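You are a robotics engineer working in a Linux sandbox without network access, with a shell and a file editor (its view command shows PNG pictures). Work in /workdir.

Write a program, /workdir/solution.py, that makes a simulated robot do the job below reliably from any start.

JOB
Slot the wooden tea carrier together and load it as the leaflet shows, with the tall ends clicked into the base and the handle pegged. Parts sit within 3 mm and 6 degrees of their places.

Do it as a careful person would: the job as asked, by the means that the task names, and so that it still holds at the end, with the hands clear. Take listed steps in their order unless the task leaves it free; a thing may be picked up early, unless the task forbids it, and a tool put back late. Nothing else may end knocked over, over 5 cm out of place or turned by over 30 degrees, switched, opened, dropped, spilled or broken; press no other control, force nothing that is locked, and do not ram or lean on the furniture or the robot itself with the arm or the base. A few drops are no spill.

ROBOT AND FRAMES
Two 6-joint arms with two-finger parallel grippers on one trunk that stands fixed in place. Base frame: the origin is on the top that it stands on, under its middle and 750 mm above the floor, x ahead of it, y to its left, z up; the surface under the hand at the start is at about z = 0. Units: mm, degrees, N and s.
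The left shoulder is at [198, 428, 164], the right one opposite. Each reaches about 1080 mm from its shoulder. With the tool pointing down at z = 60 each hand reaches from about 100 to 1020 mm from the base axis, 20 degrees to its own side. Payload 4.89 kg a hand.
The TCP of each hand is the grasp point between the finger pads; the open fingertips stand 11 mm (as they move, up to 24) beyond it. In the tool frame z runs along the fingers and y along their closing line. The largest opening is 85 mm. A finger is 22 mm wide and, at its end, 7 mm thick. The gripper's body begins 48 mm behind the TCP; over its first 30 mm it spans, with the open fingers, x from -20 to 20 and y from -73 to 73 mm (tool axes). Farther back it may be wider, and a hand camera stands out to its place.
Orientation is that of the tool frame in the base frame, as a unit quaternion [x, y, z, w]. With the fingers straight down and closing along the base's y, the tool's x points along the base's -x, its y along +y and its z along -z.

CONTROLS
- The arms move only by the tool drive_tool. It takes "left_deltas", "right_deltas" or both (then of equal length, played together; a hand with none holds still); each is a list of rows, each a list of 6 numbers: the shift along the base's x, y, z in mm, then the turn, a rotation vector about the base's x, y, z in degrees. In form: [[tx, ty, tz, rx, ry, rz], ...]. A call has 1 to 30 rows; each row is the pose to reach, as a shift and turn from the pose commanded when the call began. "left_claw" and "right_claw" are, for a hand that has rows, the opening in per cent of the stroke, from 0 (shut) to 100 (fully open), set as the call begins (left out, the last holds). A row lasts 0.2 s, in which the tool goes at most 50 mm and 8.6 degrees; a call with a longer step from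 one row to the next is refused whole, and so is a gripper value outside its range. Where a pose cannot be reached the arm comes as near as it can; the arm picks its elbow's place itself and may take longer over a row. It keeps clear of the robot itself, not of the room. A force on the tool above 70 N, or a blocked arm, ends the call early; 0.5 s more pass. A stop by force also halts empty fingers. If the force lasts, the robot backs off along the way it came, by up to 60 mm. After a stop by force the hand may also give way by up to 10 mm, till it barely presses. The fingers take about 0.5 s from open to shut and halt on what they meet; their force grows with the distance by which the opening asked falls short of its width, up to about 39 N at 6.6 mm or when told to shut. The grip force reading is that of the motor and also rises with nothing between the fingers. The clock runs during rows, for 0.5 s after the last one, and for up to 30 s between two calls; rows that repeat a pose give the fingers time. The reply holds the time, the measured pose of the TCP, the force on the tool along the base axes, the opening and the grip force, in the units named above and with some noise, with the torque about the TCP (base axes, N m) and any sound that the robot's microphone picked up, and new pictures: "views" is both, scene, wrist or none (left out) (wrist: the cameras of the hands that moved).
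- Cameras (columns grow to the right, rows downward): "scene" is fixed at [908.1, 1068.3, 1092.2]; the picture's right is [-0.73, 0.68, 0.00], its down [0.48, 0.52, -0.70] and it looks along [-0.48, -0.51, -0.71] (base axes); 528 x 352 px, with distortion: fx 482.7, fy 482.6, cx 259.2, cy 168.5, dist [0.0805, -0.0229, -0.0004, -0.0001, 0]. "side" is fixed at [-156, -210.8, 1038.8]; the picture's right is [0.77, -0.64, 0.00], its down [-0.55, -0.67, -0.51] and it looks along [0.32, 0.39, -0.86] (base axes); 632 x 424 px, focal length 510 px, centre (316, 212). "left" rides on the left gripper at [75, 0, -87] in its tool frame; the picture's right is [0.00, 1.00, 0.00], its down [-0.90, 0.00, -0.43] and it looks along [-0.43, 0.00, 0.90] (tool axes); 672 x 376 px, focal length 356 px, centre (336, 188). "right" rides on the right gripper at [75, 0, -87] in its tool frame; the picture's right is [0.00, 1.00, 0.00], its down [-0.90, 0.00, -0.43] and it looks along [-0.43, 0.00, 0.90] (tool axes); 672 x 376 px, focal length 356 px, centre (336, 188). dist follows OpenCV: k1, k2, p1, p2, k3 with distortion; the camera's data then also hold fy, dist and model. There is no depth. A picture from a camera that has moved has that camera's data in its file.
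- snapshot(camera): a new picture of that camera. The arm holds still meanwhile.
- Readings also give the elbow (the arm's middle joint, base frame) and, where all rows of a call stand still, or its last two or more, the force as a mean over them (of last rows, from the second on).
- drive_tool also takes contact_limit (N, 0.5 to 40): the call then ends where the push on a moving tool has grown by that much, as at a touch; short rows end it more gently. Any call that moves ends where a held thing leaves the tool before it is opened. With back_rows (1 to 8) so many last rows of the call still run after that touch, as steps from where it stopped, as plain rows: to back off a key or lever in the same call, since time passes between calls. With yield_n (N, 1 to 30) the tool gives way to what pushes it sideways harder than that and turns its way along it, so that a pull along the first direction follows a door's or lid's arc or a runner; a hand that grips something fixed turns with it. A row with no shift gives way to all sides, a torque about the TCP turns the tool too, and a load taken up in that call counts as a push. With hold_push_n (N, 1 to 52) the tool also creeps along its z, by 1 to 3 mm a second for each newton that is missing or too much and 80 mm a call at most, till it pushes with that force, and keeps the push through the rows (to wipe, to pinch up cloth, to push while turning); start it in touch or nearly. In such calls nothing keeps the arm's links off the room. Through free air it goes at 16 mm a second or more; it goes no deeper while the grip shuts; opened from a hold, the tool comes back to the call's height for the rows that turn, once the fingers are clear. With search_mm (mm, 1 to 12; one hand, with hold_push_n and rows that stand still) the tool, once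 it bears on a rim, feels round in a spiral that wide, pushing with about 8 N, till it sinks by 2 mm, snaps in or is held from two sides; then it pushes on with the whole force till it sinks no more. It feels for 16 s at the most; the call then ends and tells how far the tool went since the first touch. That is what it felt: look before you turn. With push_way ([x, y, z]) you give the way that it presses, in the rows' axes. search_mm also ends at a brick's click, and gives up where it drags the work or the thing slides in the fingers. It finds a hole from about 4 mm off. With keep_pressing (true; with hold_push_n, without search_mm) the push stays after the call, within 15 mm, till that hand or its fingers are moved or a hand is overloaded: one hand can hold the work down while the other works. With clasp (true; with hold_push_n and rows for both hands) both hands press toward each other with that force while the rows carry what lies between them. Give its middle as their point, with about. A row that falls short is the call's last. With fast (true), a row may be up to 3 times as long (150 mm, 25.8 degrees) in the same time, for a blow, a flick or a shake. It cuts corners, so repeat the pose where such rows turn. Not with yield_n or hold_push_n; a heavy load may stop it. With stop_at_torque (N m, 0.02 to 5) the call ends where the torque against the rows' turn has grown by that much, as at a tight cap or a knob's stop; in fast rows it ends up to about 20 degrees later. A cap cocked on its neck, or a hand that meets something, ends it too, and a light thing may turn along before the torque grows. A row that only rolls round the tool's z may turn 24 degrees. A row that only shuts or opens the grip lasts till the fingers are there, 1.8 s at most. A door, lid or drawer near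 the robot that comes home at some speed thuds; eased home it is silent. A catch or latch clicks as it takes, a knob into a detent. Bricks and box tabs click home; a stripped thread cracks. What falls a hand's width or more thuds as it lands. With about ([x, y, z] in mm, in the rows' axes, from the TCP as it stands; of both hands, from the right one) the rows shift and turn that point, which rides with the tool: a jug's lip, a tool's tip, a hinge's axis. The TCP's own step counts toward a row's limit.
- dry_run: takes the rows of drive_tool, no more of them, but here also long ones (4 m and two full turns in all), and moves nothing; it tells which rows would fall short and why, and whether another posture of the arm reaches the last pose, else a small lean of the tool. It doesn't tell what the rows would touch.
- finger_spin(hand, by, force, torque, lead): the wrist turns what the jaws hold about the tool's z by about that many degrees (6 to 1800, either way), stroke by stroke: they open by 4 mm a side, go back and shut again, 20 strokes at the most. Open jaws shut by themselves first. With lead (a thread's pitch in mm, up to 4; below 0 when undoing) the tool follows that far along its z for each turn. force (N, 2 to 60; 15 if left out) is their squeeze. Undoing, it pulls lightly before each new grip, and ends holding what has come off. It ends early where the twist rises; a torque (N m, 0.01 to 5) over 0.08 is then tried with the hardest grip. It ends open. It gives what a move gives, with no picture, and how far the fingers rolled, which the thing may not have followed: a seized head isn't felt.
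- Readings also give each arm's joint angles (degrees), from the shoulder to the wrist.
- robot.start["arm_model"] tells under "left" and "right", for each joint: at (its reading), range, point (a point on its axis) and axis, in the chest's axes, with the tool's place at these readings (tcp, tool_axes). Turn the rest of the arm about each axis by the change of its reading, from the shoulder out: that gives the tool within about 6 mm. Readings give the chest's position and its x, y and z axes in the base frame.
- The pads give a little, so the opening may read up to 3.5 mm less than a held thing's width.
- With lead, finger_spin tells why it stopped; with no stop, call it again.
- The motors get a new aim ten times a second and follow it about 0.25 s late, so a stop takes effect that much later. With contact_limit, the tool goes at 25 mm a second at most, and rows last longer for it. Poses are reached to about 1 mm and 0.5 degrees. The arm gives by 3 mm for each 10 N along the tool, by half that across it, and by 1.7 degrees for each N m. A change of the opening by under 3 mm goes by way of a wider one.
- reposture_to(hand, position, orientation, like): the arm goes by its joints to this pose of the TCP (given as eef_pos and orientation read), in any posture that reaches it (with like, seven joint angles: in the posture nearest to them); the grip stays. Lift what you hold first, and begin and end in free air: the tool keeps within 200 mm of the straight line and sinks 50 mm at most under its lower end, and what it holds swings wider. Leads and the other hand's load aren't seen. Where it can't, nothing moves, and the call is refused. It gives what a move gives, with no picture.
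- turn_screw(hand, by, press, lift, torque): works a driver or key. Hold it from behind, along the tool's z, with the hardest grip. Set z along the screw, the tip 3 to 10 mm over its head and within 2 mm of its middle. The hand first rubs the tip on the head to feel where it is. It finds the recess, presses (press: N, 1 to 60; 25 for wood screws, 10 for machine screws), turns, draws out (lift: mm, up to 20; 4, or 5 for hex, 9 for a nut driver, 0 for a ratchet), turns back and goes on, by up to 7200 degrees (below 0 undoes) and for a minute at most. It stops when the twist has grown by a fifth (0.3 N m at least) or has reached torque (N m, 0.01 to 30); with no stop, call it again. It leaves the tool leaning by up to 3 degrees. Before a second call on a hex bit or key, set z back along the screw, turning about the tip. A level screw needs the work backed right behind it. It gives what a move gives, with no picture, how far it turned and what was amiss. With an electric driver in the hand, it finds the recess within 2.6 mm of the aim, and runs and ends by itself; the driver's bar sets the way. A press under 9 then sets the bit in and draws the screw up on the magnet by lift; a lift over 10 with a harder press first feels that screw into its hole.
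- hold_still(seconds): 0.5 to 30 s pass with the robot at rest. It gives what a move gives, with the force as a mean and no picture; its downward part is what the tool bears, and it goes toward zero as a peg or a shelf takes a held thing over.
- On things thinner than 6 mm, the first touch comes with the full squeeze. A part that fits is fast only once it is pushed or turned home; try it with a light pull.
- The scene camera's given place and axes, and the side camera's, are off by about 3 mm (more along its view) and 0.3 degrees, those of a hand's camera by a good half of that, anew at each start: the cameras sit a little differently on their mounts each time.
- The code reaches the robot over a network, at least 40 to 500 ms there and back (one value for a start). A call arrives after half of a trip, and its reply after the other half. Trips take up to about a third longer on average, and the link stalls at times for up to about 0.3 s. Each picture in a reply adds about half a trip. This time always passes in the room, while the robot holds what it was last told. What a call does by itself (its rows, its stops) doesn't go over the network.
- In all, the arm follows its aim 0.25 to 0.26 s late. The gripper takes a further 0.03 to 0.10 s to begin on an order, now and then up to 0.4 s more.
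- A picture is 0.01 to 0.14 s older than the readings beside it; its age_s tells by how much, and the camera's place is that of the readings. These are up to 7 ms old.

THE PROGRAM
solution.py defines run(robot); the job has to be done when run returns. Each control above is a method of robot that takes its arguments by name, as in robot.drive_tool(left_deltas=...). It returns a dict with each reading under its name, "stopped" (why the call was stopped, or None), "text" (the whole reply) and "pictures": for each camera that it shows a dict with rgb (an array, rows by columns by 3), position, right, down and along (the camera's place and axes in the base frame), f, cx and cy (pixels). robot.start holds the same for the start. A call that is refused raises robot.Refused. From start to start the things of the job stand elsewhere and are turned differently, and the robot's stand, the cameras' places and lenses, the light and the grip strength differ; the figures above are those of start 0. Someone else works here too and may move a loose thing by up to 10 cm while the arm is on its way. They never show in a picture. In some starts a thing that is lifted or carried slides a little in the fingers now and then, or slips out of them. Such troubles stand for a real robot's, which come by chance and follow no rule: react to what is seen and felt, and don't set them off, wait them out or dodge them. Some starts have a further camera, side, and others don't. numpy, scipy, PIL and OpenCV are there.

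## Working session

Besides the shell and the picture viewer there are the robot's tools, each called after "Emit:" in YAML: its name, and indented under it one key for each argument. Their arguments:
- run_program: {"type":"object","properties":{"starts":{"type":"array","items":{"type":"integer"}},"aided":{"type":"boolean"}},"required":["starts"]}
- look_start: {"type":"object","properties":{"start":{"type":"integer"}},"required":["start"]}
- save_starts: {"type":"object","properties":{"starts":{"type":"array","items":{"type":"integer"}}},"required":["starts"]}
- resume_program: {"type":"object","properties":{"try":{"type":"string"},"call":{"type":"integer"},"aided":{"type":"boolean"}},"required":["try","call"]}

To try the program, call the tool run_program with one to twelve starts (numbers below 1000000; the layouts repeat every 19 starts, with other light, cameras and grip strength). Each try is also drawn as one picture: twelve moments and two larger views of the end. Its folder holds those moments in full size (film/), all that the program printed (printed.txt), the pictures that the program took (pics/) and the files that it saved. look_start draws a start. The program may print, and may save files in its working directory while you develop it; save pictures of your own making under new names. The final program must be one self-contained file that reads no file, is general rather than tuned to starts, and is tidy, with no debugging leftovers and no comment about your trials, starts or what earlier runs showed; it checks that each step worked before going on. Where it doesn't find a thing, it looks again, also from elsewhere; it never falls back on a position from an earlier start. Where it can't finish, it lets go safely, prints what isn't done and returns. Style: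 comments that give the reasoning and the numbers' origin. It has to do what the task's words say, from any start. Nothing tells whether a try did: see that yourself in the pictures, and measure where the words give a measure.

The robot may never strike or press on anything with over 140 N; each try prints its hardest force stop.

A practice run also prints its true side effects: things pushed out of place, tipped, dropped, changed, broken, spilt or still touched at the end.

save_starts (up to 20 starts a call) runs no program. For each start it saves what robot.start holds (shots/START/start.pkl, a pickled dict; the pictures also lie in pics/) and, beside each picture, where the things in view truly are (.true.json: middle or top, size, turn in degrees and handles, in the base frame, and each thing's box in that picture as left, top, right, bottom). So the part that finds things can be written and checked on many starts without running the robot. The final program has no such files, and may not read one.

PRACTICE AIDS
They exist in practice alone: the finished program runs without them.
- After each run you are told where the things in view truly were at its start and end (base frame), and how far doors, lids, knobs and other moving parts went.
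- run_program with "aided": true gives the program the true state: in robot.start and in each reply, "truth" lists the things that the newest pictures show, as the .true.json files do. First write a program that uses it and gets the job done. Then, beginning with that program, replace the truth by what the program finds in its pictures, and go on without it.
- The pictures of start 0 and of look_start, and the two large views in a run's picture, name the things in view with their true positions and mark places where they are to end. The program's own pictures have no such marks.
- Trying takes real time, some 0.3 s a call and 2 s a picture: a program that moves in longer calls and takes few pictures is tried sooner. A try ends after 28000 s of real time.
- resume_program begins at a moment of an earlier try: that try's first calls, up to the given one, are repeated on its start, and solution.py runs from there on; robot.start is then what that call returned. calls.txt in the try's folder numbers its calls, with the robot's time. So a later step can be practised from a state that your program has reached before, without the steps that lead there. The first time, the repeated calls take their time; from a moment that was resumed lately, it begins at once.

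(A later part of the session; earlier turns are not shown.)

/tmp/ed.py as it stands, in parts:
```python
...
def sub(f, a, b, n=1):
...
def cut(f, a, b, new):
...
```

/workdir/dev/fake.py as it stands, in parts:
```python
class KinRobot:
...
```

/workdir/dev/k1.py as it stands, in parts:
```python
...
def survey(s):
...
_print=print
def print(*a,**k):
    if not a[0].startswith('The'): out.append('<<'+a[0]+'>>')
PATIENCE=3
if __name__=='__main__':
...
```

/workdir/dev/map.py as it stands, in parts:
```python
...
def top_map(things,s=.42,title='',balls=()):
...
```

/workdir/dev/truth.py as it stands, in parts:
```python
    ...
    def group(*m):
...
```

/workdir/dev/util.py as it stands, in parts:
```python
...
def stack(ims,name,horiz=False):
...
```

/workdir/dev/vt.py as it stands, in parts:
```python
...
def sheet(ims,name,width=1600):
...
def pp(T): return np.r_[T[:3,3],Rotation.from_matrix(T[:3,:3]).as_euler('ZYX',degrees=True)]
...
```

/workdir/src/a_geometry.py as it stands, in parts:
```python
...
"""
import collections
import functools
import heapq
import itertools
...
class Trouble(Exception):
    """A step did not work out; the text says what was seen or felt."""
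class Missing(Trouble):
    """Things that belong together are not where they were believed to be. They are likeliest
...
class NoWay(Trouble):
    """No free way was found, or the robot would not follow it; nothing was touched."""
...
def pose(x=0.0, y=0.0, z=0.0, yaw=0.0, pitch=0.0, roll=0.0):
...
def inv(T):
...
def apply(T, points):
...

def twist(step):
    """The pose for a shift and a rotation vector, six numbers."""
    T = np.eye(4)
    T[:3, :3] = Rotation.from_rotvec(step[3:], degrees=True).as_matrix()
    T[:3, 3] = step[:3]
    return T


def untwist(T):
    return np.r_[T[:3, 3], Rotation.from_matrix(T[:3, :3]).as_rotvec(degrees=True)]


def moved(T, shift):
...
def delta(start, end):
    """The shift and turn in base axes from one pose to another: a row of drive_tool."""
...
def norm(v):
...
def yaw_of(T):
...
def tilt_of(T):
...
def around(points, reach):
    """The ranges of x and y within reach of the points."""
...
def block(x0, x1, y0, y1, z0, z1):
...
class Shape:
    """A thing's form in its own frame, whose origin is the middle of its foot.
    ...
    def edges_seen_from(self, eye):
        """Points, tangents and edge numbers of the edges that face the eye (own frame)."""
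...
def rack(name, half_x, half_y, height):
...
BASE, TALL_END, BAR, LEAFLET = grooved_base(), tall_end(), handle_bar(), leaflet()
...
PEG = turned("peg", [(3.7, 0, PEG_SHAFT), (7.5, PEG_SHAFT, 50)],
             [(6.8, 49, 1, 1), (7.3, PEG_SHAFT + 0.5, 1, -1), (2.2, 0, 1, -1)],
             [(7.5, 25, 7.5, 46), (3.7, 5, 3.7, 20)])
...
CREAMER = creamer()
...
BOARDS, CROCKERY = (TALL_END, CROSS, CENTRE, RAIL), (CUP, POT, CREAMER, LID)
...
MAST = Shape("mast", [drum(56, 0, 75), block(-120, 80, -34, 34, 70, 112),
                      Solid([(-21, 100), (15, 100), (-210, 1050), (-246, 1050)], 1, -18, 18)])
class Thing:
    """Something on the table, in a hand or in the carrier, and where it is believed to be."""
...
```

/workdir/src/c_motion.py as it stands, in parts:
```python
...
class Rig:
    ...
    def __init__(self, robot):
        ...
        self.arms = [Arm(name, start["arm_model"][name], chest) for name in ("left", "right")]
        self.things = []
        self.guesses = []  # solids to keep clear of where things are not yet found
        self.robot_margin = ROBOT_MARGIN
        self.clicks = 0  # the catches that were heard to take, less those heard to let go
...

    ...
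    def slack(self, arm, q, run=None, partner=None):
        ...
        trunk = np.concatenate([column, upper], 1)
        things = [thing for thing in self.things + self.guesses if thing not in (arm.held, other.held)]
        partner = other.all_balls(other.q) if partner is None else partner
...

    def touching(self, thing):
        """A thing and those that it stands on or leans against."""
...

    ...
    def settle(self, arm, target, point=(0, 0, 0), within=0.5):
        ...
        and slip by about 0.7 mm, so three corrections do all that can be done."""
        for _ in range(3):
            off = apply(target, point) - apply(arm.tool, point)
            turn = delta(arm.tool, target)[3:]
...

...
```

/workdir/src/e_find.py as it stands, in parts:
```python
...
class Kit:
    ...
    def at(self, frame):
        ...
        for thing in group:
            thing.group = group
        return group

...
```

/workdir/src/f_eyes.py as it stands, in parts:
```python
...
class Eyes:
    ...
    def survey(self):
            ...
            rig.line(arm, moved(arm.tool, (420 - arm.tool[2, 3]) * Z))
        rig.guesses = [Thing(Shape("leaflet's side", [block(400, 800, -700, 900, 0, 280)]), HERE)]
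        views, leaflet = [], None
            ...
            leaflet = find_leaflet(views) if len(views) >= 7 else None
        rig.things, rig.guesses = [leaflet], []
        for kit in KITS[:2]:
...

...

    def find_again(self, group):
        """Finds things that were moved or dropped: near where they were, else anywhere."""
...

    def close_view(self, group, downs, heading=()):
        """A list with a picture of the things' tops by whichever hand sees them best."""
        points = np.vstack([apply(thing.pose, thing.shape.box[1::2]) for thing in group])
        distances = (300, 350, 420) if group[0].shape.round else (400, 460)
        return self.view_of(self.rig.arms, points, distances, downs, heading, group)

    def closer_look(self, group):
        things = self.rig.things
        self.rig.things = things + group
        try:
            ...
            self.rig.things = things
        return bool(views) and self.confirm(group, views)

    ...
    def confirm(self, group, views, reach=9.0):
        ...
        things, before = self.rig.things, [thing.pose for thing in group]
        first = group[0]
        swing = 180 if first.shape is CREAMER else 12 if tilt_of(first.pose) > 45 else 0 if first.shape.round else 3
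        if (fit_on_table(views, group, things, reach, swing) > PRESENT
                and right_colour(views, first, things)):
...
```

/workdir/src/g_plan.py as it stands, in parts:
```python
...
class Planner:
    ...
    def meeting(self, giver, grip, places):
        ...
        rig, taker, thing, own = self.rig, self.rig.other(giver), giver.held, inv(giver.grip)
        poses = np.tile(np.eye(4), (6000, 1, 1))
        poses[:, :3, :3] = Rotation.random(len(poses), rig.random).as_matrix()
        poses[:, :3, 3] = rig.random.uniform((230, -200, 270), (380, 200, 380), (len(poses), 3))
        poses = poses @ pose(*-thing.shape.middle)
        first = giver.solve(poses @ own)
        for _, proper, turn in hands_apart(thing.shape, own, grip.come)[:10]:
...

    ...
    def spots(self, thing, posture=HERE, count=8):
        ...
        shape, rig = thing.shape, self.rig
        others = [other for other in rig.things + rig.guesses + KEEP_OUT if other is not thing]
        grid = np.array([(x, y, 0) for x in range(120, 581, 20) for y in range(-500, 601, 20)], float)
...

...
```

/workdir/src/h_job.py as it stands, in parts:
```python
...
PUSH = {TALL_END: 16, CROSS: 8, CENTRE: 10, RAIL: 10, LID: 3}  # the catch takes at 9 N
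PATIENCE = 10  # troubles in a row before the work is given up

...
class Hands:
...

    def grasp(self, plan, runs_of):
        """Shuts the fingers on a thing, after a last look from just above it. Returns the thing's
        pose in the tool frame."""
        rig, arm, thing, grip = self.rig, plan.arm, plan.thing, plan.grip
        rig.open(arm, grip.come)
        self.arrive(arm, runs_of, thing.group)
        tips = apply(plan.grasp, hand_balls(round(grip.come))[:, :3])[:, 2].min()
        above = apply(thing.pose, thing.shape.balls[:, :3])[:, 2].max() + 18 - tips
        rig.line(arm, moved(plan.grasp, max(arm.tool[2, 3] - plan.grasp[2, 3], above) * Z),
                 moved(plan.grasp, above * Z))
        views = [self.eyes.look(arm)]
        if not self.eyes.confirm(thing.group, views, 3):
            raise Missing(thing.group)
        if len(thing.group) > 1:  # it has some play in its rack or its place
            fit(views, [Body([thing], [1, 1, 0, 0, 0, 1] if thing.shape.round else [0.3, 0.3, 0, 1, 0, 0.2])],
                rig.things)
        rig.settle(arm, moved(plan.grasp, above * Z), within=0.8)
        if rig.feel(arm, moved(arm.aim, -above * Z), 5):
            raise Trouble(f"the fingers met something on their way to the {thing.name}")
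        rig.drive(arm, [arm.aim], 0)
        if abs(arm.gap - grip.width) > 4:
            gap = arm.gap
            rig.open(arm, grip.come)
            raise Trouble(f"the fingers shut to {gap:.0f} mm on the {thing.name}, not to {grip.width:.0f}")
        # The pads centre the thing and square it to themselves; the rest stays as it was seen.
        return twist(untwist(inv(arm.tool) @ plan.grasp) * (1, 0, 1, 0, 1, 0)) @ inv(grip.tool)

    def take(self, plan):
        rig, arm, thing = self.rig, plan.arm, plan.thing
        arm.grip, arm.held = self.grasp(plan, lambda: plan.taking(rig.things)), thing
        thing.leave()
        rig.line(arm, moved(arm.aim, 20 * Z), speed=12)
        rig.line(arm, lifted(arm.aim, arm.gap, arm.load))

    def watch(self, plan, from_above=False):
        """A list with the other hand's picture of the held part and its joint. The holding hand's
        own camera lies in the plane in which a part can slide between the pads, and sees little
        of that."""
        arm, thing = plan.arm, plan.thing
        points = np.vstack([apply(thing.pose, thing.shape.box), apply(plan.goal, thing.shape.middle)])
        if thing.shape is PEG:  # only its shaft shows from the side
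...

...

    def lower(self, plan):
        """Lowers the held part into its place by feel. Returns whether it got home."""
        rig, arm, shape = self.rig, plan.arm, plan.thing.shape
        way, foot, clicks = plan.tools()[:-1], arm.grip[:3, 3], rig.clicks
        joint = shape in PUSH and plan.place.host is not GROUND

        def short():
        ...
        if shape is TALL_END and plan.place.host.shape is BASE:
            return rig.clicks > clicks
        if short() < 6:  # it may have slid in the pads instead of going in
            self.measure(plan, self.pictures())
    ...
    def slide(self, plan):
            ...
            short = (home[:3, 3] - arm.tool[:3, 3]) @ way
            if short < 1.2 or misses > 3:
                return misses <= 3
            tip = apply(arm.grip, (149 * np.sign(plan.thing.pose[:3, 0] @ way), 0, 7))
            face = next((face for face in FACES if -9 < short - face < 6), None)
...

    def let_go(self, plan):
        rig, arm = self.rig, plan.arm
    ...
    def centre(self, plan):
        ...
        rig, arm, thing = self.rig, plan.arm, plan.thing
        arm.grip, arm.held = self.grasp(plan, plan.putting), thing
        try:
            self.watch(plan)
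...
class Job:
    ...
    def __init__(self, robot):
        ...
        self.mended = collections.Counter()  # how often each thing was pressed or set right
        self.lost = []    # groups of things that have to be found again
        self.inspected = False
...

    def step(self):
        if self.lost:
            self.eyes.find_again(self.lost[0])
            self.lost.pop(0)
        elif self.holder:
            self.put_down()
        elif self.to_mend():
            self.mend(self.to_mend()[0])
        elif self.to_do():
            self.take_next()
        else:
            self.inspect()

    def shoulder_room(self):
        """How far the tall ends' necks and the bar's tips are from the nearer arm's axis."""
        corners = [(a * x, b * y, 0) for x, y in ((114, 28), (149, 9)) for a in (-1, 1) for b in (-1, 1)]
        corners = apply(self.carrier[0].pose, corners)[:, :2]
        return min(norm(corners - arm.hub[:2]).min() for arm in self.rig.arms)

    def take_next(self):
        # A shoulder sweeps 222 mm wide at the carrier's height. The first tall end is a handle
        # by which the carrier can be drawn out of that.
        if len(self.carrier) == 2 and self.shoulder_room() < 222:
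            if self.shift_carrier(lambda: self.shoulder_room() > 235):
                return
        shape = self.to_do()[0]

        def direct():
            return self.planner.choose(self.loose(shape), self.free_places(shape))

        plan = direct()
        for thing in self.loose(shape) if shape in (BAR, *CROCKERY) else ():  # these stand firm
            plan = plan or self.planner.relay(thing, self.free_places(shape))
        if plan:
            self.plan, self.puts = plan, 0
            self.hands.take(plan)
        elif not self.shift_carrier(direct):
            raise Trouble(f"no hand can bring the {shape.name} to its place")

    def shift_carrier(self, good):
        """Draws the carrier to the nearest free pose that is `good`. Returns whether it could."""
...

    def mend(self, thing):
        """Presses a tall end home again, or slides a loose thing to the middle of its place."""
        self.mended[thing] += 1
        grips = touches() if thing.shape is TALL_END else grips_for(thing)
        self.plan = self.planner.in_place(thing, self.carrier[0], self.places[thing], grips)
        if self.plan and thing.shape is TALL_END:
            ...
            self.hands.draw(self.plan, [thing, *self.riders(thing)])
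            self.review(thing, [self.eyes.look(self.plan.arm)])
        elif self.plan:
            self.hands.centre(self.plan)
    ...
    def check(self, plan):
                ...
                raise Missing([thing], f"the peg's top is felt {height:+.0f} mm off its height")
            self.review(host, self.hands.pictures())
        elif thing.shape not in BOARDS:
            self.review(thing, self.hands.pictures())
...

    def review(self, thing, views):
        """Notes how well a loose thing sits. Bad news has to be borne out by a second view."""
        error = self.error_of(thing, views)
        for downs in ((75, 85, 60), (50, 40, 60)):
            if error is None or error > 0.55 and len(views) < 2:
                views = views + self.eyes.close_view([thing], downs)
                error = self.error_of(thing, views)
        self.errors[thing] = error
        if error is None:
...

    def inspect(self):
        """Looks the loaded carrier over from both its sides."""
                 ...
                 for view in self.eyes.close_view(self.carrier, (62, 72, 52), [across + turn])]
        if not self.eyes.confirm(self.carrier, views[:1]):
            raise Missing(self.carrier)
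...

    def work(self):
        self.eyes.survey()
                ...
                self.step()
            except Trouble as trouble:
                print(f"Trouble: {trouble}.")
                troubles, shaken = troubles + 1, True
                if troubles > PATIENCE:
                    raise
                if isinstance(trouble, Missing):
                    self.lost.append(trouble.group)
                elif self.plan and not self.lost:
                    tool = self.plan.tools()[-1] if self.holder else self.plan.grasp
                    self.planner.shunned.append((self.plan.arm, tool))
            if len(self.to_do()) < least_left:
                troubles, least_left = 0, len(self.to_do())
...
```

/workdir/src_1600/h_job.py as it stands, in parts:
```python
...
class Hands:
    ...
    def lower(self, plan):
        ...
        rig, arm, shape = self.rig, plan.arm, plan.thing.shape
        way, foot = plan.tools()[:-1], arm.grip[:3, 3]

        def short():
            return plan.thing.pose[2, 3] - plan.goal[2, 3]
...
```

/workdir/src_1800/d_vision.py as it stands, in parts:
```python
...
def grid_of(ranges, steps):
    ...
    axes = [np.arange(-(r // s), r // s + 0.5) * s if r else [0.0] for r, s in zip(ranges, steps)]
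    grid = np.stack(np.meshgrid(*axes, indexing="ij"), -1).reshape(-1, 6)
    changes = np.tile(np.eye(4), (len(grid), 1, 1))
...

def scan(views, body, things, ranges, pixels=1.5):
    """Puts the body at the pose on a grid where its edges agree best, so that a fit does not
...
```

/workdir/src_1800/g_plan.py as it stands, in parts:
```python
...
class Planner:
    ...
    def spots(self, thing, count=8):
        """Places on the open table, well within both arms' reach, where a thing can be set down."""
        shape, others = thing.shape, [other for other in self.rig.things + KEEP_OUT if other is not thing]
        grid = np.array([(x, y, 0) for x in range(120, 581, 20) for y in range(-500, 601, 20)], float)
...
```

```bash
cd /workdir; cat > /tmp/e3.py <<'EOF'
exec(open('/workdir/dev/ed.py').read())
cut('a_geometry.py','def twist(step):','def untwist(','''def twist(step):
    """The pose for a shift and a rotation vector, six numbers; or the poses for rows of them."""
    step = np.asarray(step, float)
    T = np.tile(np.eye(4), (*step.shape[:-1], 1, 1))
    T[..., :3, :3] = Rotation.from_rotvec(step[..., 3:], degrees=True).as_matrix()
    T[..., :3, 3] = step[..., :3]
    return T


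''')
cut('d_vision.py','''    grid = np.stack(np.meshgrid(*axes''','def scan(','''    return twist(np.stack(np.meshgrid(*axes, indexing="ij"), -1).reshape(-1, 6))


''')
sub('g_plan.py','''        poses = np.tile(np.eye(4), (6000, 1, 1))
        poses[:, :3, :3] = Rotation.random(len(poses), rig.random).as_matrix()
        poses[:, :3, 3] = rig.random.uniform((230, -200, 270), (380, 200, 380), (len(poses), 3))
        poses = poses @ pose(*-thing.shape.middle)
''','''        poses = twist(np.c_[rig.random.uniform((230, -200, 270), (380, 200, 380), (6000, 3)),
                            Rotation.random(6000, rig.random).as_rotvec(degrees=True)]) @ pose(*-thing.shape.middle)
''')
sub('e_find.py','''            thing.group = group
        return group''','''            thing.group, thing.fallen = group, tilt_of(frame) > 45
        return group''')
sub('a_geometry.py','import collections\n','import collections\nimport copy\n')
open('/workdir/src/e_find.py','a').write('''

def without_known(view, things):
    """A copy of a view that keeps only the edges which the known things do not account for."""
    solid = [thing for thing in things if thing.shape.round or thing.shape in (LEAFLET, MAST)]
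    pixels = np.stack(np.meshgrid(*(np.arange(1.5, size, 4) for size in view.size)), -1)
    rays = apply(view.camera, np.insert((pixels - view.centre) / view.f, 2, 1, 2) * 1500).reshape(-1, 3)
    free = in_sight(view.camera[:3, 3], rays, [*view.hands, *solid], view.links).reshape(pixels.shape[:2])
    free = cv2.resize(ndimage.minimum_filter(free, 2).astype(np.uint8), view.size)
    for thing in (thing for thing in things if thing not in solid and len(thing.shape.samples)):
        for pixel in view.project(edges_in(view, [thing], things)[0]):
            cv2.circle(free, np.round(pixel).astype(int), 3, 0, -1)
    view = copy.copy(view)
    view.field = view.field * free[..., None]
    view.field -= cv2.GaussianBlur(view.field, (0, 0), 25) * free[..., None]  # the table's grain
    return view


def strewn(shape, region, count, random):
    """Poses of a thing's middle in which it may have come to rest. Half of them are flat on one
    side, and most have their lowest point on the table, or on the base or a rack."""
    flat = Rotation.from_rotvec(random.uniform(-np.pi, np.pi, (count, 1)) * Z)
    flat *= Rotation.create_group("O")[random.integers(24, size=count)]
    turns = Rotation.concatenate([flat, Rotation.random(count, random)])
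    corners = (shape.corners[::4] if shape.round else shape.corners) - shape.middle
    heights = random.choice([0, 0, 0, 18, 18, 35, 55, 70], 2 * count) - (turns.as_matrix()[:, 2] @ corners.T).min(1)
    return twist(np.c_[random.uniform(*np.transpose(region), (2 * count, 2)), heights, turns.as_rotvec(degrees=True)])


def likely_poses(views, shape, region, random):
    """The poses, any way up, at which a shape's edges agree best with the views. Many guesses each
    climb to their own best, while the views are blurred less and less and the worse ones drop out."""
    eyes = [(300, 0, 300), (300, 0, -300)] if shape.round else [(0, 500, 300), (0, -500, -300)]
    edges = np.vstack([np.hstack(shape.edges_seen_from(np.array(eye, float))[:2]) for eye in eyes])
    edges[:, :3] -= shape.middle
    half = (shape.high - shape.low) / 2
    strides = np.r_[1, 1, 1, np.degrees(1 / np.sqrt(half @ half - half ** 2))]  # 1 mm at its ends
    middle = np.r_[np.mean(region, 1), 0]

    def scores(poses, blur):
        some, total = edges[::1 + int(len(edges) * blur / 300)], np.zeros((2, len(poses)))
        for view in views:
            eye, facing = view.camera[:3, 3], poses
            if shape.round:  # its contour is that for an eye on its x, so it is spun toward the eye
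                local = np.einsum("nij,ni->nj", poses[:, :3, :3], eye - poses[:, :3, 3])
                facing = poses @ twist(np.degrees(np.arctan2(local[:, 1:2], local[:, :1])) * np.eye(6)[5])
            total += agreement(view, some[:, :3], some[:, 3:], facing, blur * view.f / norm(eye - middle))
        return total[0] / (total[1] + len(some))

    found = []
    for _ in range(int(np.ceil(np.prod(np.ptp(region, 1)) / 200 ** 2))):
        poses = strewn(shape, region, 40000, random)
        found.append(poses[np.argsort(-scores(poses, 6))[:400]])
    poses = np.vstack(found)
    for keep, blur in ((800, 6), (300, 4), (100, 2.5), (30, 1.5)):
        poses = poses[np.argsort(-scores(poses, blur))[:keep]]
        for _ in range(5):
            steps = random.normal(0, 0.7 * blur, (len(poses), 16, 6)) * strides
            steps[:, 0] = 0
            tries = poses[:, None] @ twist(steps.reshape(-1, 6)).reshape(-1, 16, 4, 4)
            poses = tries[np.arange(len(poses)), scores(tries.reshape(-1, 4, 4), blur).reshape(-1, 16).argmax(1)]
    return poses[np.argsort(-scores(poses, 1.5))]


def fit_fallen(views, thing, things, region, random):
    """Puts a thing that may lie any way up where it shows best in a region, and returns how well
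    its edges then agree."""
    shape, tried, results = thing.shape, [], []
    for at in likely_poses([without_known(view, things) for view in views], shape, region, random):
        if len(tried) == 5 or any(norm(at[:3, 3] - T[:3, 3]) < 4 and abs(at[:3, 2] @ T[:3, 2]) > 0.98 for T in tried):
            continue
        tried.append(at)
        for roll in (0, 90) if shape is BAR else (0, 180):  # it looks much the same turned over
            frame = at @ pose(roll=roll)
            thing.pose = frame @ pose(*-shape.middle)
            body = Body([thing], [4, 4, 4, 5, 5, 5 * (shape is CREAMER or not shape.round)], frame)
            if shape is CREAMER:
                scan(views, body, things, [0, 0, 0, 0, 0, 180])
            fit(views, [body], things, doubt=(3, 2, 1, 0.5))
            sunk = -min(gaps_to([GROUND, *(other for other in things if not other.shape.round)], thing.balls[None])[0], 0)
            if right_colour(views, thing, things):
                results.append((support(views, [thing], things) - 0.01 * max(sunk - 3, 0), thing.pose))
    score, thing.pose = max(results, key=lambda result: result[0], default=(0, thing.pose))
    return score
''')
# ---- eyes
cut('f_eyes.py','''    def find_again(self, group):''','''    def close_view(''','''    def find_again(self, group, near):
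        """Finds things that were moved or dropped: in the region `near`, else anywhere."""
        rig, first, views = self.rig, group[0], []
        known, rig.things = rig.things, [thing for thing in rig.things if thing not in group]
        try:
            for region, count in ((near, 3), (near, 5), (TABLE, 10), (TABLE, 14)):
                rig.guesses = [] if first.fallen else group
                while len(views) < count:
                    views.append(self.next_survey_view(views, region))
                    if self.find_standing(group, views, region):
                        return
                if len(group) == 1 and self.find_fallen(first, views, region):
                    return
        finally:
            rig.things, rig.guesses = known, []
        raise Trouble(f"the {first.name} is nowhere to be seen")

    def find_standing(self, group, views, region):
        first = group[0]
        kit = next((kit for kit in KITS if kit.shape is first.shape), None)
        if kit is None or first.fallen and first.shape is not PEG:  # a peg is best told by its colour
            return False
        if len(group) > 1:
            kit = Kit([(thing.shape, inv(first.pose) @ thing.pose) for thing in group], kit.heights, 360)
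        for score, found in sightings(views, KEEP_OUT + self.rig.things, kit, region)[:1]:
            if score > SURE or score > DOUBTFUL and self.closer_look(found):
                for thing, twin in zip(group, found):
                    thing.pose, thing.fallen = twin.pose, twin.fallen
                return True
        return False

    def find_fallen(self, thing, views, region):
        """Looks for a thing that may lie any way up, and makes sure of it from three sides."""
        rig, things = self.rig, self.rig.things
        if fit_fallen(views, thing, KEEP_OUT + things, region, rig.random) < DOUBTFUL:
            return False
        rig.things, close = things + [thing], []
        try:
            for heading in (0, 120, 240):
                close += self.close_view([thing], (58, 68, 48), [heading])
        finally:
            rig.things = things
        region = around([thing.middle], 40)
        if fit_fallen(close if len(close) > 2 else close + views, thing, KEEP_OUT + things, region, rig.random) < PRESENT:
            views += close
            return False
        thing.pose = canonical(thing.shape, thing.pose)
        thing.fallen = tilt_of(thing.pose) > 8 or thing.pose[2, 3] > 4
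        if not thing.fallen:
            thing.pose = pose(*thing.pose[:2, 3], 0, yaw_of(thing.pose))
        return True

''')
sub('f_eyes.py','''        points = np.vstack([apply(thing.pose, thing.shape.box[1::2]) for thing in group])
''','''        corners = [apply(thing.pose, thing.shape.box) for thing in group]
        points = np.vstack([some[np.argsort(-some[:, 2])[:4]] for some in corners])
''')
sub('f_eyes.py','''        swing = 180 if first.shape is CREAMER else 12 if tilt_of(first.pose) > 45 else 0 if first.shape.round else 3
''','''        swing = 3 if not first.shape.round else 12 if tilt_of(first.pose) > 20 else 180 * (first.shape is CREAMER)
''')
sub('e_find.py','''    first = group[0]
    frame = pose(*apply(first.pose, (0, 0, 36 if first.shape is PEG else 0))[:2])
''','''    first = group[0]
    frame = pose(*(apply(first.pose, (0, 0, 36)) if first.shape is PEG else first.middle)[:2])
''')
open('/workdir/src/e_find.py','a').write('''

def canonical(shape, at):
    """Of the poses that look like `at`, the one that the grips are made for: the bar with its
    top up, and a round thing with its y level."""
    if shape is BAR and at[2, 2] < 0:
        return at @ pose(z=14, roll=180)
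    if shape.round and shape is not CREAMER:
        return at @ pose(yaw=np.degrees(np.arctan2(at[2, 1], at[2, 0])))
    return at
''')
# GROUND is needed by the finder: it is defined in c_motion, before.
# ---- hands
cut('h_job.py','''    def grasp(self, plan, runs_of):''','''    def watch(self''','''    def grasp(self, plan, runs_of):
        """Shuts the fingers on a thing, after a last look from just short of it. Returns the
        thing's pose in the tool frame."""
        rig, arm, thing = self.rig, plan.arm, plan.thing
        rig.open(arm, plan.grip.come)
        self.arrive(arm, runs_of, thing.group)
        rig.line(arm, moved(plan.entry, max(arm.tool[2, 3] - plan.entry[2, 3], 0) * Z), plan.entry)
        views = [self.eyes.look(arm)]
        if not self.eyes.confirm(thing.group, views, 3) and not thing.fallen:  # that may lie half hidden
            raise Missing(thing.group)
        if len(thing.group) > 1:  # it has some play in its rack or its place
            fit(views, [Body([thing], [1, 1, 0, 0, 0, 1] if thing.shape.round else [0.3, 0.3, 0, 1, 0, 0.2])],
                rig.things)
        return self.shut_on(plan)

    def shut_on(self, plan):
        """Goes by feel from the entry to the grasp and shuts the fingers; backs off if that fails."""
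        rig, arm, thing, grip = self.rig, plan.arm, plan.thing, plan.grip
        rig.settle(arm, plan.entry, within=0.8)
        entry, grasp = arm.aim, plan.grasp
        try:
            if rig.feel(arm, grasp @ inv(plan.entry) @ entry, 5) and norm(delta(arm.tool, grasp)[:3]) > 2:
                raise Trouble(f"the fingers met something on their way to the {thing.name}")
            rig.drive(arm, [arm.aim], 0)
            if abs(arm.gap - grip.width) > (4 if thing.shape.round else 2.5):
                raise Trouble(f"the fingers shut to {arm.gap:.0f} mm on the {thing.name}, not to {grip.width:.0f}")
        except Trouble:
            rig.open(arm, grip.come)
            rig.feel(arm, entry, 8, 8)
            raise
        # The pads centre the thing and square it to themselves; the rest stays as it was seen.
        return twist(untwist(inv(arm.tool) @ grasp) * (1, 0, 1, 0, 1, 0)) @ inv(grip.tool)

    def take(self, plan):
        rig, arm, thing = self.rig, plan.arm, plan.thing
        grip = self.grasp(plan, lambda: plan.taking(rig.touching(thing)))
        entry = plan.entry @ inv(plan.grasp) @ arm.aim
        arm.hold(thing, grip)
        thing.leave()
        rig.line(arm, entry, speed=15)
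        rig.line(arm, lifted(arm.aim, arm.gap, arm.load))

    def hand_over(self, give, take):
        """One hand holds a thing out; the other looks at it and takes it."""
        rig, giver, taker, thing = self.rig, give.arm, take.arm, give.thing
        thing.fallen = True
        self.arrive(giver, give.putting, [])
        rig.open(taker, take.grip.come)
        views = self.watch(give) + self.watch(give, from_above=True)
        self.measure(give, [self.eyes.look(giver)] + views)
        for back in (SLANT, 0):
            # Its own camera alone tells the taker where the thing is by its own readings.
            fit(views, [Body([thing], [2] * 6, thing.pose @ pose(*thing.shape.middle))], rig.things)
            giver.grip = inv(giver.tool) @ thing.pose
            run = Run([take.entry @ pose(z=-back), take.grasp], take.grip.come)
            if rig.room_for(taker, [run], giver.bare_balls(giver.q, give.grip.come)[0]) < -4:
                raise NoWay(f"the {thing.name} is not held so that the {taker.name} hand can take it")
            if back:
                rig.travel(taker, run.poses[0], alone=True)
                views.append(self.eyes.look(taker))
        rig.line(taker, take.entry)
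        taker.hold(thing, self.shut_on(take))
        giver.held = None
        rig.open(giver, give.grip.come)
        rig.line(giver, giver.aim @ pose(z=-SLANT), speed=15)

''')
sub('h_job.py','''        taker.hold(thing, self.shut_on(take))
''','''        taker.hold(thing, self.shut_on(take))
''')
sub('h_job.py','''        way, foot, clicks = plan.tools()[:-1], arm.grip[:3, 3], rig.clicks
        joint = shape in PUSH and plan.place.host is not GROUND
''','''        way, foot = plan.tools()[:-1], arm.grip[:3, 3]
        joint = shape in PUSH and plan.place.host is not GROUND
''')
sub('h_job.py','''            return rig.clicks > clicks
''','''            return self.clicked(plan)
''')
sub('h_job.py','''    def lower(self, plan):''','''    def clicked(self, plan):
        """Whether the held part is a tall end whose catch has taken."""
        host = plan.place.host
        return (plan.thing.shape is TALL_END and host.shape is BASE
                and self.rig.clicks > sum(thing.shape is TALL_END for thing in host.group))

    def lower(self, plan):''')
cut('h_job.py','''        for _ in range(3):
            rig.line(arm, plan.tools()[0], speed=20)''','''    def let_go(''','''        # It may have slid down in the pads by some 20 mm, so the end of its descent is felt.
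        start = plan.tools()[0]
        rig.line(arm, moved(start, np.clip(arm.tool[2, 3] - start[2, 3], 0, 18) * Z), speed=30)
        for _ in range(3):
            if rig.feel(arm, plan.tools()[0], 3, 6) and not self.clicked(plan):
                rig.feel(arm, moved(arm.aim, 10 * Z), 3)
            if self.clicked(plan):
                break
            views = self.watch(plan, from_above=True) if fitting == self.slide else []
            views += self.watch(plan)
            self.measure(plan, [self.eyes.look(arm)] + views)
            if rig.room_for(arm, plan.putting()) < rig.least_slack(arm):
                raise NoWay(f"there is no room to put the {thing.name} in as it is held")
            if fitting(plan):
                break
            self.back_out(plan)
        else:
            raise Trouble(f"the {thing.name} does not go into its place")
        thing.pose, thing.fallen = plan.goal, tilt_of(plan.goal) > 1
        if host is not GROUND:
            thing.join(host)
        self.let_go(plan)

''')
sub('h_job.py','''        arm.grip, arm.held = self.grasp(plan, plan.putting), thing
''','''        arm.hold(thing, self.grasp(plan, plan.putting))
''')
sub('h_job.py','''            if short < 1.2 or misses > 3:
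                return misses <= 3
''','''            if short < 3 or misses > 3:
                if abs(short) < 3:
                    rig.settle(arm, home)
                return misses <= 3
''')
# ---- job
cut('h_job.py','''    def step(self):''','''    def mend(self''','''    def step(self):
        if self.lost:
            self.eyes.find_again(self.lost[0].group, self.lost[0].region)
            self.lost.pop(0)
        elif self.holder:
            self.put_down()
        elif self.to_mend():
            self.mend(self.to_mend()[0])
        elif self.to_do():
            self.take_next()
        else:
            self.inspect()

    def take_next(self):
        rig, shape = self.rig, self.to_do()[0]
        # The first tall end is a handle by which the carrier can be drawn to a better place.
        if len(self.carrier) == 2 and not self.roomy(0) and self.shift_carrier(lambda: self.roomy(12)):
            return
        things, places = self.loose(shape), self.free_places(shape)
        try:
            # Next to a column, the robot's own guard has the last word on how near a hand may go.
            for rig.robot_margin, bound in ((ROBOT_MARGIN, FAIR), (18, FAIR), (18, np.inf)):
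                plan = next(filter(None, self.planner.ways_up(things, places, bound)), None)
                if plan:
                    self.plan, self.puts = plan, 0
                    self.hands.take(plan)
                    return
        finally:
            rig.robot_margin = ROBOT_MARGIN
        if not self.shift_carrier(lambda: self.planner.choose(things, self.free_places(shape))):
            raise Trouble(f"no hand can bring the {shape.name} to its place")

    def roomy(self, spare):
        """Whether the arms can work round the carrier where it stands. A shoulder sweeps 222 mm
        wide at its height, and the bar needs a free way to one of the tall ends."""
        rig, (bar,) = self.rig, self.loose(BAR)
        corners = [(a * x, b * y, 0) for x, y in ((114, 28), (149, 9)) for a in (-1, 1) for b in (-1, 1)]
        corners = apply(self.carrier[0].pose, corners)[:, :2]
        if min(norm(corners - arm.hub[:2]).min() for arm in rig.arms) < 222 + spare:
            return False
        with rig.imagining(without=[thing for shape in BOARDS for thing in self.loose(shape)]):
            places = [place for place in self.free_places(BAR) if gaps_to(
                KEEP_OUT + rig.things, Thing(BAR, place.host.pose @ place.way[0]).balls[None])[0] > 6 + spare / 2]
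            return places and any(self.planner.best_put(arm, bar, grip, places)[1] for arm in rig.arms
                                  for grip in grips_for(BAR) if grip.cost < 10 and grip.tool[0, 3] < -100)

    def shift_carrier(self, good):
        """Draws the carrier by a tall end to the nearest pose that is `good`, or else first takes
        a piece of crockery out of the way. Returns whether it could."""
        rig, planner, base = self.rig, self.planner, self.carrier[0]
        others = [thing for thing in rig.things if thing not in self.carrier]
        crockery = [thing for thing in others if thing.shape in CROCKERY and not thing.fallen]
        fixed = KEEP_OUT + [thing for thing in others if thing not in crockery]
        body, start, options = Body(self.carrier), base.pose, []
        for end, far, heading, yaw in itertools.product(self.fitted(TALL_END), (15, 30, 50, 75, 100, 130, 160),
                                                        range(0, 360, 30), (0, -12, 12, -25, 25, -40, 40)):
            shift = pose(*far * pose(yaw=heading)[:2, 0], 0, yaw)
            way = sweep([end.pose, start @ shift @ self.places[end]], 20, 8) @ inv(self.places[end])
            balls = np.array([Thing(BASE, T).balls for T in way])

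            def blocks(things, margin):
                gaps = gaps_to(things, balls)
                return gaps.min() < min(gaps[0], 10) - 0.5 or gaps[-1] < min(gaps[0], margin) - 0.5

            if not blocks(fixed, 12):
                in_way = [thing for thing in crockery if blocks([thing], 25)]
                options.append((far + 3 * abs(yaw) + 150 * len(in_way), end, shift, way, in_way))
        patience = 40  # each test of a pose may take a few seconds
        for _, end, shift, way, in_way in sorted(options, key=lambda option: option[0]):
            with rig.imagining(without=in_way):
                body.place(way[-1])
                worth_it = good()
                body.place(start)
                plan = worth_it and planner.in_place(end, base, shift @ self.places[end], grips_for(TALL_END))
            patience -= len(self.carrier) > 2
            if plan and in_way:
                rig.guesses = [Thing(BASE, T) for T in way]
                spots = planner.spots(in_way[0])
                rig.guesses = []
                plan = spots and planner.choose(in_way[:1], spots)
            if plan:
                self.plan, self.puts = plan, 0
                if in_way:
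                    self.hands.take(plan)
                else:
                    self.hands.draw(plan, self.carrier)
                    self.eyes.locate(plan.arm, self.carrier)
                    print("The carrier is drawn to where the arms have room.")
            if plan or not patience:
                return bool(plan)
        return False

    def put_down(self):
        """Takes the held thing where it was meant to go; if that has failed, the next best way."""
        arm, plans, thing = self.holder, [self.plan], self.holder.held
        if self.puts or self.plan.place is None:
            due = self.to_do()[:1] == [thing.shape]
            ways = self.planner.ways_down(arm, self.plan.grip, self.free_places(thing.shape) if due else [], self.puts)
            plans = next(filter(None, ways), None)
        self.puts += 1
        if plans is None:
            raise Trouble(f"there is no room to put the {thing.name} down")
        self.plan = plans[0]
        if len(plans) > 1:
            try:
                self.hands.hand_over(*plans)
            finally:
                if self.holder is not arm:
                    self.plan, self.puts = plans[1], 0
            print(f"The {thing.name} is handed over.")
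            return
        self.hands.put(self.plan)
        if thing in self.carrier:
            self.check(self.plan)
        elif thing.fallen:  # it will have toppled
            self.lost.append(Missing([thing]))

''')
sub('h_job.py','''        self.lost = []    # groups of things that have to be found again''','''        self.lost = []    # what is Missing and has to be found again''')
sub('h_job.py','''PATIENCE = 10''','''FAIR = 150     # the cost of a plan above which other ways are tried first
PATIENCE = 10''')
sub('h_job.py','grips_for(thing)\n','grips_for(thing.shape)\n')
sub('h_job.py','''            self.review(thing, [self.eyes.look(self.plan.arm)])
''','''            self.review(thing, self.both_sides([thing]))
''')
cut('h_job.py','''    def review(self''','''        self.errors[thing] = error''','''    def review(self, thing, views):
        """Notes how well a loose thing sits. Bad news has to be borne out by a view of its own."""
        error = self.error_of(thing, views)
        for extra, downs in enumerate(((75, 85, 60), (50, 40, 60))):
            if error is None or error > 0.55 and not extra:
                views = views + self.eyes.close_view([thing], downs)
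                error = self.error_of(thing, views)
''')
sub('h_job.py','''            self.review(host, self.hands.pictures())
''','''''')
cut('h_job.py','''    def inspect(self):''','''        if not self.eyes.confirm(self.carrier, views[:1]):''','''    def both_sides(self, things):
        across = yaw_of(self.carrier[0].pose) + 90
        return [view for turn in (0, 180) for view in self.eyes.close_view(things, (62, 72, 52), [across + turn])]

    def inspect(self):
        """Looks the loaded carrier over."""
        views = self.both_sides(self.carrier)
''')
sub('h_job.py','''                if isinstance(trouble, Missing):
                    self.lost.append(trouble.group)
                elif self.plan and not self.lost:
                    tool = self.plan.tools()[-1] if self.holder else self.plan.grasp
                    self.planner.shunned.append((self.plan.arm, tool))
''','''                self.learn_from(trouble)
''')
sub('h_job.py','''    def work(self):''','''    def learn_from(self, trouble):
        """What is missing has to be found, and a pose that gave trouble is shunned. A loose thing
        that the fingers have fumbled may have fallen over."""
        plan = self.plan
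        if isinstance(trouble, Missing):
            self.lost.append(trouble)
        elif plan and not self.lost and not self.holder:
            self.planner.shunned.append((plan.arm, plan.grasp))
            if not isinstance(trouble, NoWay) and len(plan.thing.group) == 1:
                plan.thing.fallen = True
                self.lost.append(Missing([plan.thing]))
        elif plan and not self.lost and plan.place:
            self.planner.shunned.append((plan.arm, plan.tools()[-1]))

    def work(self):''')
sub('h_job.py','''        if not self.shift_carrier(lambda: self.planner.choose(things, self.free_places(shape))):
            raise Trouble(''','''        if not self.shift_carrier(lambda: self.planner.choose(things, self.free_places(shape))):
            raise NoWay(''')
sub('h_job.py','''                if self.holder:
                    self.puts = 2
''','''                if self.holder:
                    self.puts = 4
''')
sub('h_job.py','''    except Trouble as trouble:
        print(f"Giving up: {trouble}.")
    finally:
        job.finish()''','''    except Exception as trouble:  # whatever it was, the hands still have to let go safely
        print(f"Giving up: {trouble}.")
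    job.finish()''')
sub('c_motion.py','''    def touching(self, thing):''','''    @contextlib.contextmanager
    def imagining(self, without=(), besides=()):
        """Plans for a while as if some things were gone, or others there."""
        things = self.things
        self.things = [thing for thing in things if thing not in without] + list(besides)
        try:
            yield
        finally:
            self.things = things

    def touching(self, thing):''')
sub('a_geometry.py','import copy\n','import contextlib\nimport copy\n')
cut('f_eyes.py','''        things = self.rig.things
        self.rig.things = things + group''','''        return bool(views) and self.confirm(group, views)''','''        with self.rig.imagining(besides=group):
            views = self.close_view(group, (70, 85, 55))
''')
cut('f_eyes.py','''        rig, things = self.rig, self.rig.things
        if fit_fallen(''','''            views += close''','''        rig, things = self.rig, KEEP_OUT + self.rig.things
        if fit_fallen(views, thing, things, region, rig.random) < DOUBTFUL:
            return False
        with rig.imagining(besides=[thing]):
            close = [view for heading in (0, 120, 240) for view in self.close_view([thing], (58, 68, 48), [heading])]
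        region = around([thing.middle], 40)
        if fit_fallen(close if len(close) > 2 else close + views, thing, things, region, rig.random) < PRESENT:
''')
cut('f_eyes.py','''        rig, first, views = self.rig, group[0], []''','''        raise Trouble(f"the {first.name} is nowhere''','''        first, views = group[0], []
        with self.rig.imagining(without=group):
            for region, count in ((near, 3), (near, 5), (TABLE, 10), (TABLE, 14)):
                while len(views) < count:
                    with self.rig.imagining(besides=[] if first.fallen else group):
                        views.append(self.next_survey_view(views, region))
                    if self.find_standing(group, views, region):
                        return
                if len(group) == 1 and self.find_fallen(first, views, region):
                    return
''')
sub('h_job.py','''                rig.guesses = [Thing(BASE, T) for T in way]
                spots = planner.spots(in_way[0])
                rig.guesses = []
''','''                with rig.imagining(besides=[Thing(BASE, T) for T in way]):
                    spots = planner.spots(in_way[0])
''')
sub('g_plan.py','rig.things + rig.guesses + KEEP_OUT','rig.things + KEEP_OUT')
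sub('c_motion.py','''        self.guesses = []  # solids to keep clear of where things are not yet found
''','')
sub('c_motion.py','self.things + self.guesses','self.things')
sub('f_eyes.py','''        rig.guesses = [Thing(Shape("leaflet's side", [block(400, 800, -700, 900, 0, 280)]), HERE)]''','''        rig.things = [Thing(Shape("leaflet's side", [block(400, 800, -700, 900, 0, 280)]), HERE)]''')
sub('f_eyes.py','rig.things, rig.guesses = [leaflet], []','rig.things = [leaflet]')
EOF
python3 /tmp/e3.py; grep -n "guesses" src/*.py | grep -v "_guesses\|in guesses\|guesses\.\|guesses =\|return guesses" ; sed -i 's/^PATIENCE=3/PATIENCE=1/' dev/k1.py; dev/kall.sh 10 11 8 13
```

```text
src/e_find.py:248:    """The poses, any way up, at which a shape's edges agree best with the views. Many guesses each
10 37s calls 280 rows 1869 pics 102 tal:l tal:l cro:l cro:l cen:r sid:r sid:r han:l peg:l peg:l cup:l15 cup:r15 cup:r cup:r sug:r15 cre:l lid:l45
11 41s calls 290 rows 1968 pics 105 tal:r tal:r>[-86.  34. -40.] tal:l cro:l cro:l cen:r sid:r sid:r han:l peg:l peg:l45 cup:l15 cup:l15 cup:l cup:r sug:r15 cre:l lid:r
13 75s calls 298 rows 2229 pics 105 tal:l tal:l>[-20. -27. -12.] tal:l cro:l cro:l cen:r sid:r sid:r han:l peg:r peg:r45 cup:l15 cup:l15 cup:l cup:l15 sug:l15 cre:l15 lid:l
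8 149s calls 274 rows 1933 pics 95 tal:l cup:l>T tal:l>[ 80. 139.   0.] tal:l cro:l cro:l cen:r sid:r sid:r han:l peg:l45 peg:r cup:r15 cup:r15 cup:r15 cup:r sug:r15 <<Trouble: no hand can bring the creamer to its place.>> <<Trouble: no hand can bring the creamer to its place.>> <<Giving up: no hand can bring the creamer to its place.>> <<Not done: creamer not in its place, lid not in its place.>>
```

```bash
cd /workdir; cat > dev/k2.py <<'EOF'
__name__='x'; exec(open('/workdir/dev/k1.py').read()); exec(open('/workdir/dev/map.py').read().split('\n',1)[1])
n=8; rb=KinRobot(n); out=[]; job=Job(rb); job.eyes.survey()
while job.to_do()[0] is not CREAMER or job.holder: job.step()
_print(out)
rig=job.rig; t=job.loose(CREAMER)[0]; places=job.free_places(CREAMER)
sheet([top_map(rig.things,.8)],'a')
for arm in rig.arms:
    for g in grips_for(CREAMER):
        p=Plan(arm,t,g); s=rig.room_for(arm,p.taking([t]),rig.post(rig.other(arm)))
        p.place=places[0]; s2=rig.room_for(arm,p.putting(),rig.post(rig.other(arm)))
        if max(s,s2)>-3: _print(arm.name,pp(g.tool).round(),round(s,1),round(s2,1))
EOF
OMP_NUM_THREADS=1 python3 dev/k2.py | cut -c1-300 | awk 'NR==1 || ($NF>-3) || NR%4==0' | head -60
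```

```text
['tal:l', 'cup:l>T', 'tal:l>[ 80. 139.   0.]', 'tal:l', 'cro:l', 'cro:l', 'cen:r', 'sid:r', 'sid:r', 'han:l', '(T[  95. -157.  422.])', 'peg:l45', 'peg:r', 'cup:r15', 'cup:r15', 'cup:r15', 'cup:r', 'sug:r15']
left [ -0.   0.  75. 180.   0. 180.] -24.6 7.5
left [  4.   0.  77. 180. -15. 180.] -19.8 7.4
left [  7.   0.  77. 180. -30. 180.] -14.1 7.7
left [  8.   0.  76. 180. -45. 180.] -inf 7.5
left [  7.   0.  73. 180. -60. 180.] -inf 7.7
left [  3.  -1.  77. 158. -15. 180.] -7.5 1.4
left [  7.  -3.  77. 158. -30. 180.] -7.6 4.9
left [  7.  -3.  76. 158. -45. 180.] -inf 3.0
left [  7.  -3.  73. 158. -60. 180.] -inf 0.9
left [   3.    1.   77. -158.  -15. -180.] -inf 1.4
left [   7.    3.   77. -158.  -30. -180.] -inf 4.9
left [   7.    3.   76. -158.  -45. -180.] -inf 3.0
left [   7.    3.   73. -158.  -60. -180.] -inf 0.9
left [  3.  -2.  77. 136. -15. 180.] -1.1 -13.1
left [  5.  -5.  76. 136. -45. 180.] -24.3 -2.1
left [   5.   -5.   73.  136.  -60. -180.] -42.5 -0.8
left [  -5.   -5.   77. -136.   30. -180.] -1.4 -15.6
left [   5.    5.   76. -136.  -45. -180.] -34.5 -2.1
left [  0.  -0.  75.  -0.   0. 180.] -24.6 7.5
left [  4.  -0.  77.  -0.  15. 180.] -19.8 7.4
left [  7.  -0.  77.  -0.  30. 180.] -14.1 7.7
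left [  8.  -0.  76.  -0.  45. 180.] -inf 7.5
left [  7.  -0.  73.  -0.  60. 180.] -inf 7.7
left [  3.  -1.  77. -22.  15. 180.] -7.5 1.4
left [  7.  -3.  77. -22.  30. 180.] -7.6 4.9
left [  7.  -3.  76. -22.  45. 180.] -inf 3.0
left [  7.  -3.  73. -22.  60. 180.] -inf 0.9
left [  3.   1.  77.  22.  15. 180.] -23.1 1.4
left [  7.   3.  77.  22.  30. 180.] -21.5 4.9
left [  7.   3.  76.  22.  45. 180.] -inf 3.0
left [  7.   3.  73.  22.  60. 180.] -inf 0.9
left [  0.  -0.  75. -44.   0. 180.] -2.7 -16.0
left [   5.   -5.   76.  -44.   45. -180.] -21.4 -2.1
right [ -0.   0.  75. 180.   0. 180.] -24.6 7.5
right [  4.   0.  77. 180. -15. 180.] -19.8 7.4
right [  7.   0.  77. 180. -30. 180.] -14.1 7.7
right [  8.   0.  76. 180. -45. 180.] -15.0 7.5
right [  7.   0.  73. 180. -60. 180.] -14.4 7.7
right [  3.  -1.  77. 158. -15. 180.] -7.5 1.4
right [  7.  -3.  77. 158. -30. 180.] -7.6 4.9
right [  7.  -3.  76. 158. -45. 180.] -10.0 3.0
right [  7.  -3.  73. 158. -60. 180.] -11.1 0.9
right [   3.    1.   77. -158.  -15. -180.] -23.1 1.4
right [   7.    3.   77. -158.  -30. -180.] -21.5 4.9
right [   7.    3.   76. -158.  -45. -180.] -22.5 3.0
right [   7.    3.   73. -158.  -60. -180.] -18.2 0.9
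right [  -5.   -5.   77. -136.   30. -180.] -1.4 -15.6
right [   5.    5.   76. -136.  -45. -180.] -53.7 -2.1
right [  0.  -0.  75.  -0.   0. 180.] -24.6 7.5
right [  4.  -0.  77.  -0.  15. 180.] -19.8 7.4
right [  7.  -0.  77.  -0.  30. 180.] -14.1 7.7
right [  8.  -0.  76.  -0.  45. 180.] -15.0 7.5
right [  7.  -0.  73.  -0.  60. 180.] -14.4 7.7
right [  3.  -1.  77. -22.  15. 180.] -7.5 1.4
right [  7.  -3.  77. -22.  30. 180.] -inf 4.9
right [  7.  -3.  76. -22.  45. 180.] -inf 3.0
right [  7.  -3.  73. -22.  60. 180.] -inf 0.9
right [  3.   1.  77.  22.  15. 180.] -23.1 1.4
right [  7.   3.  77.  22.  30. 180.] -21.5 4.9
```

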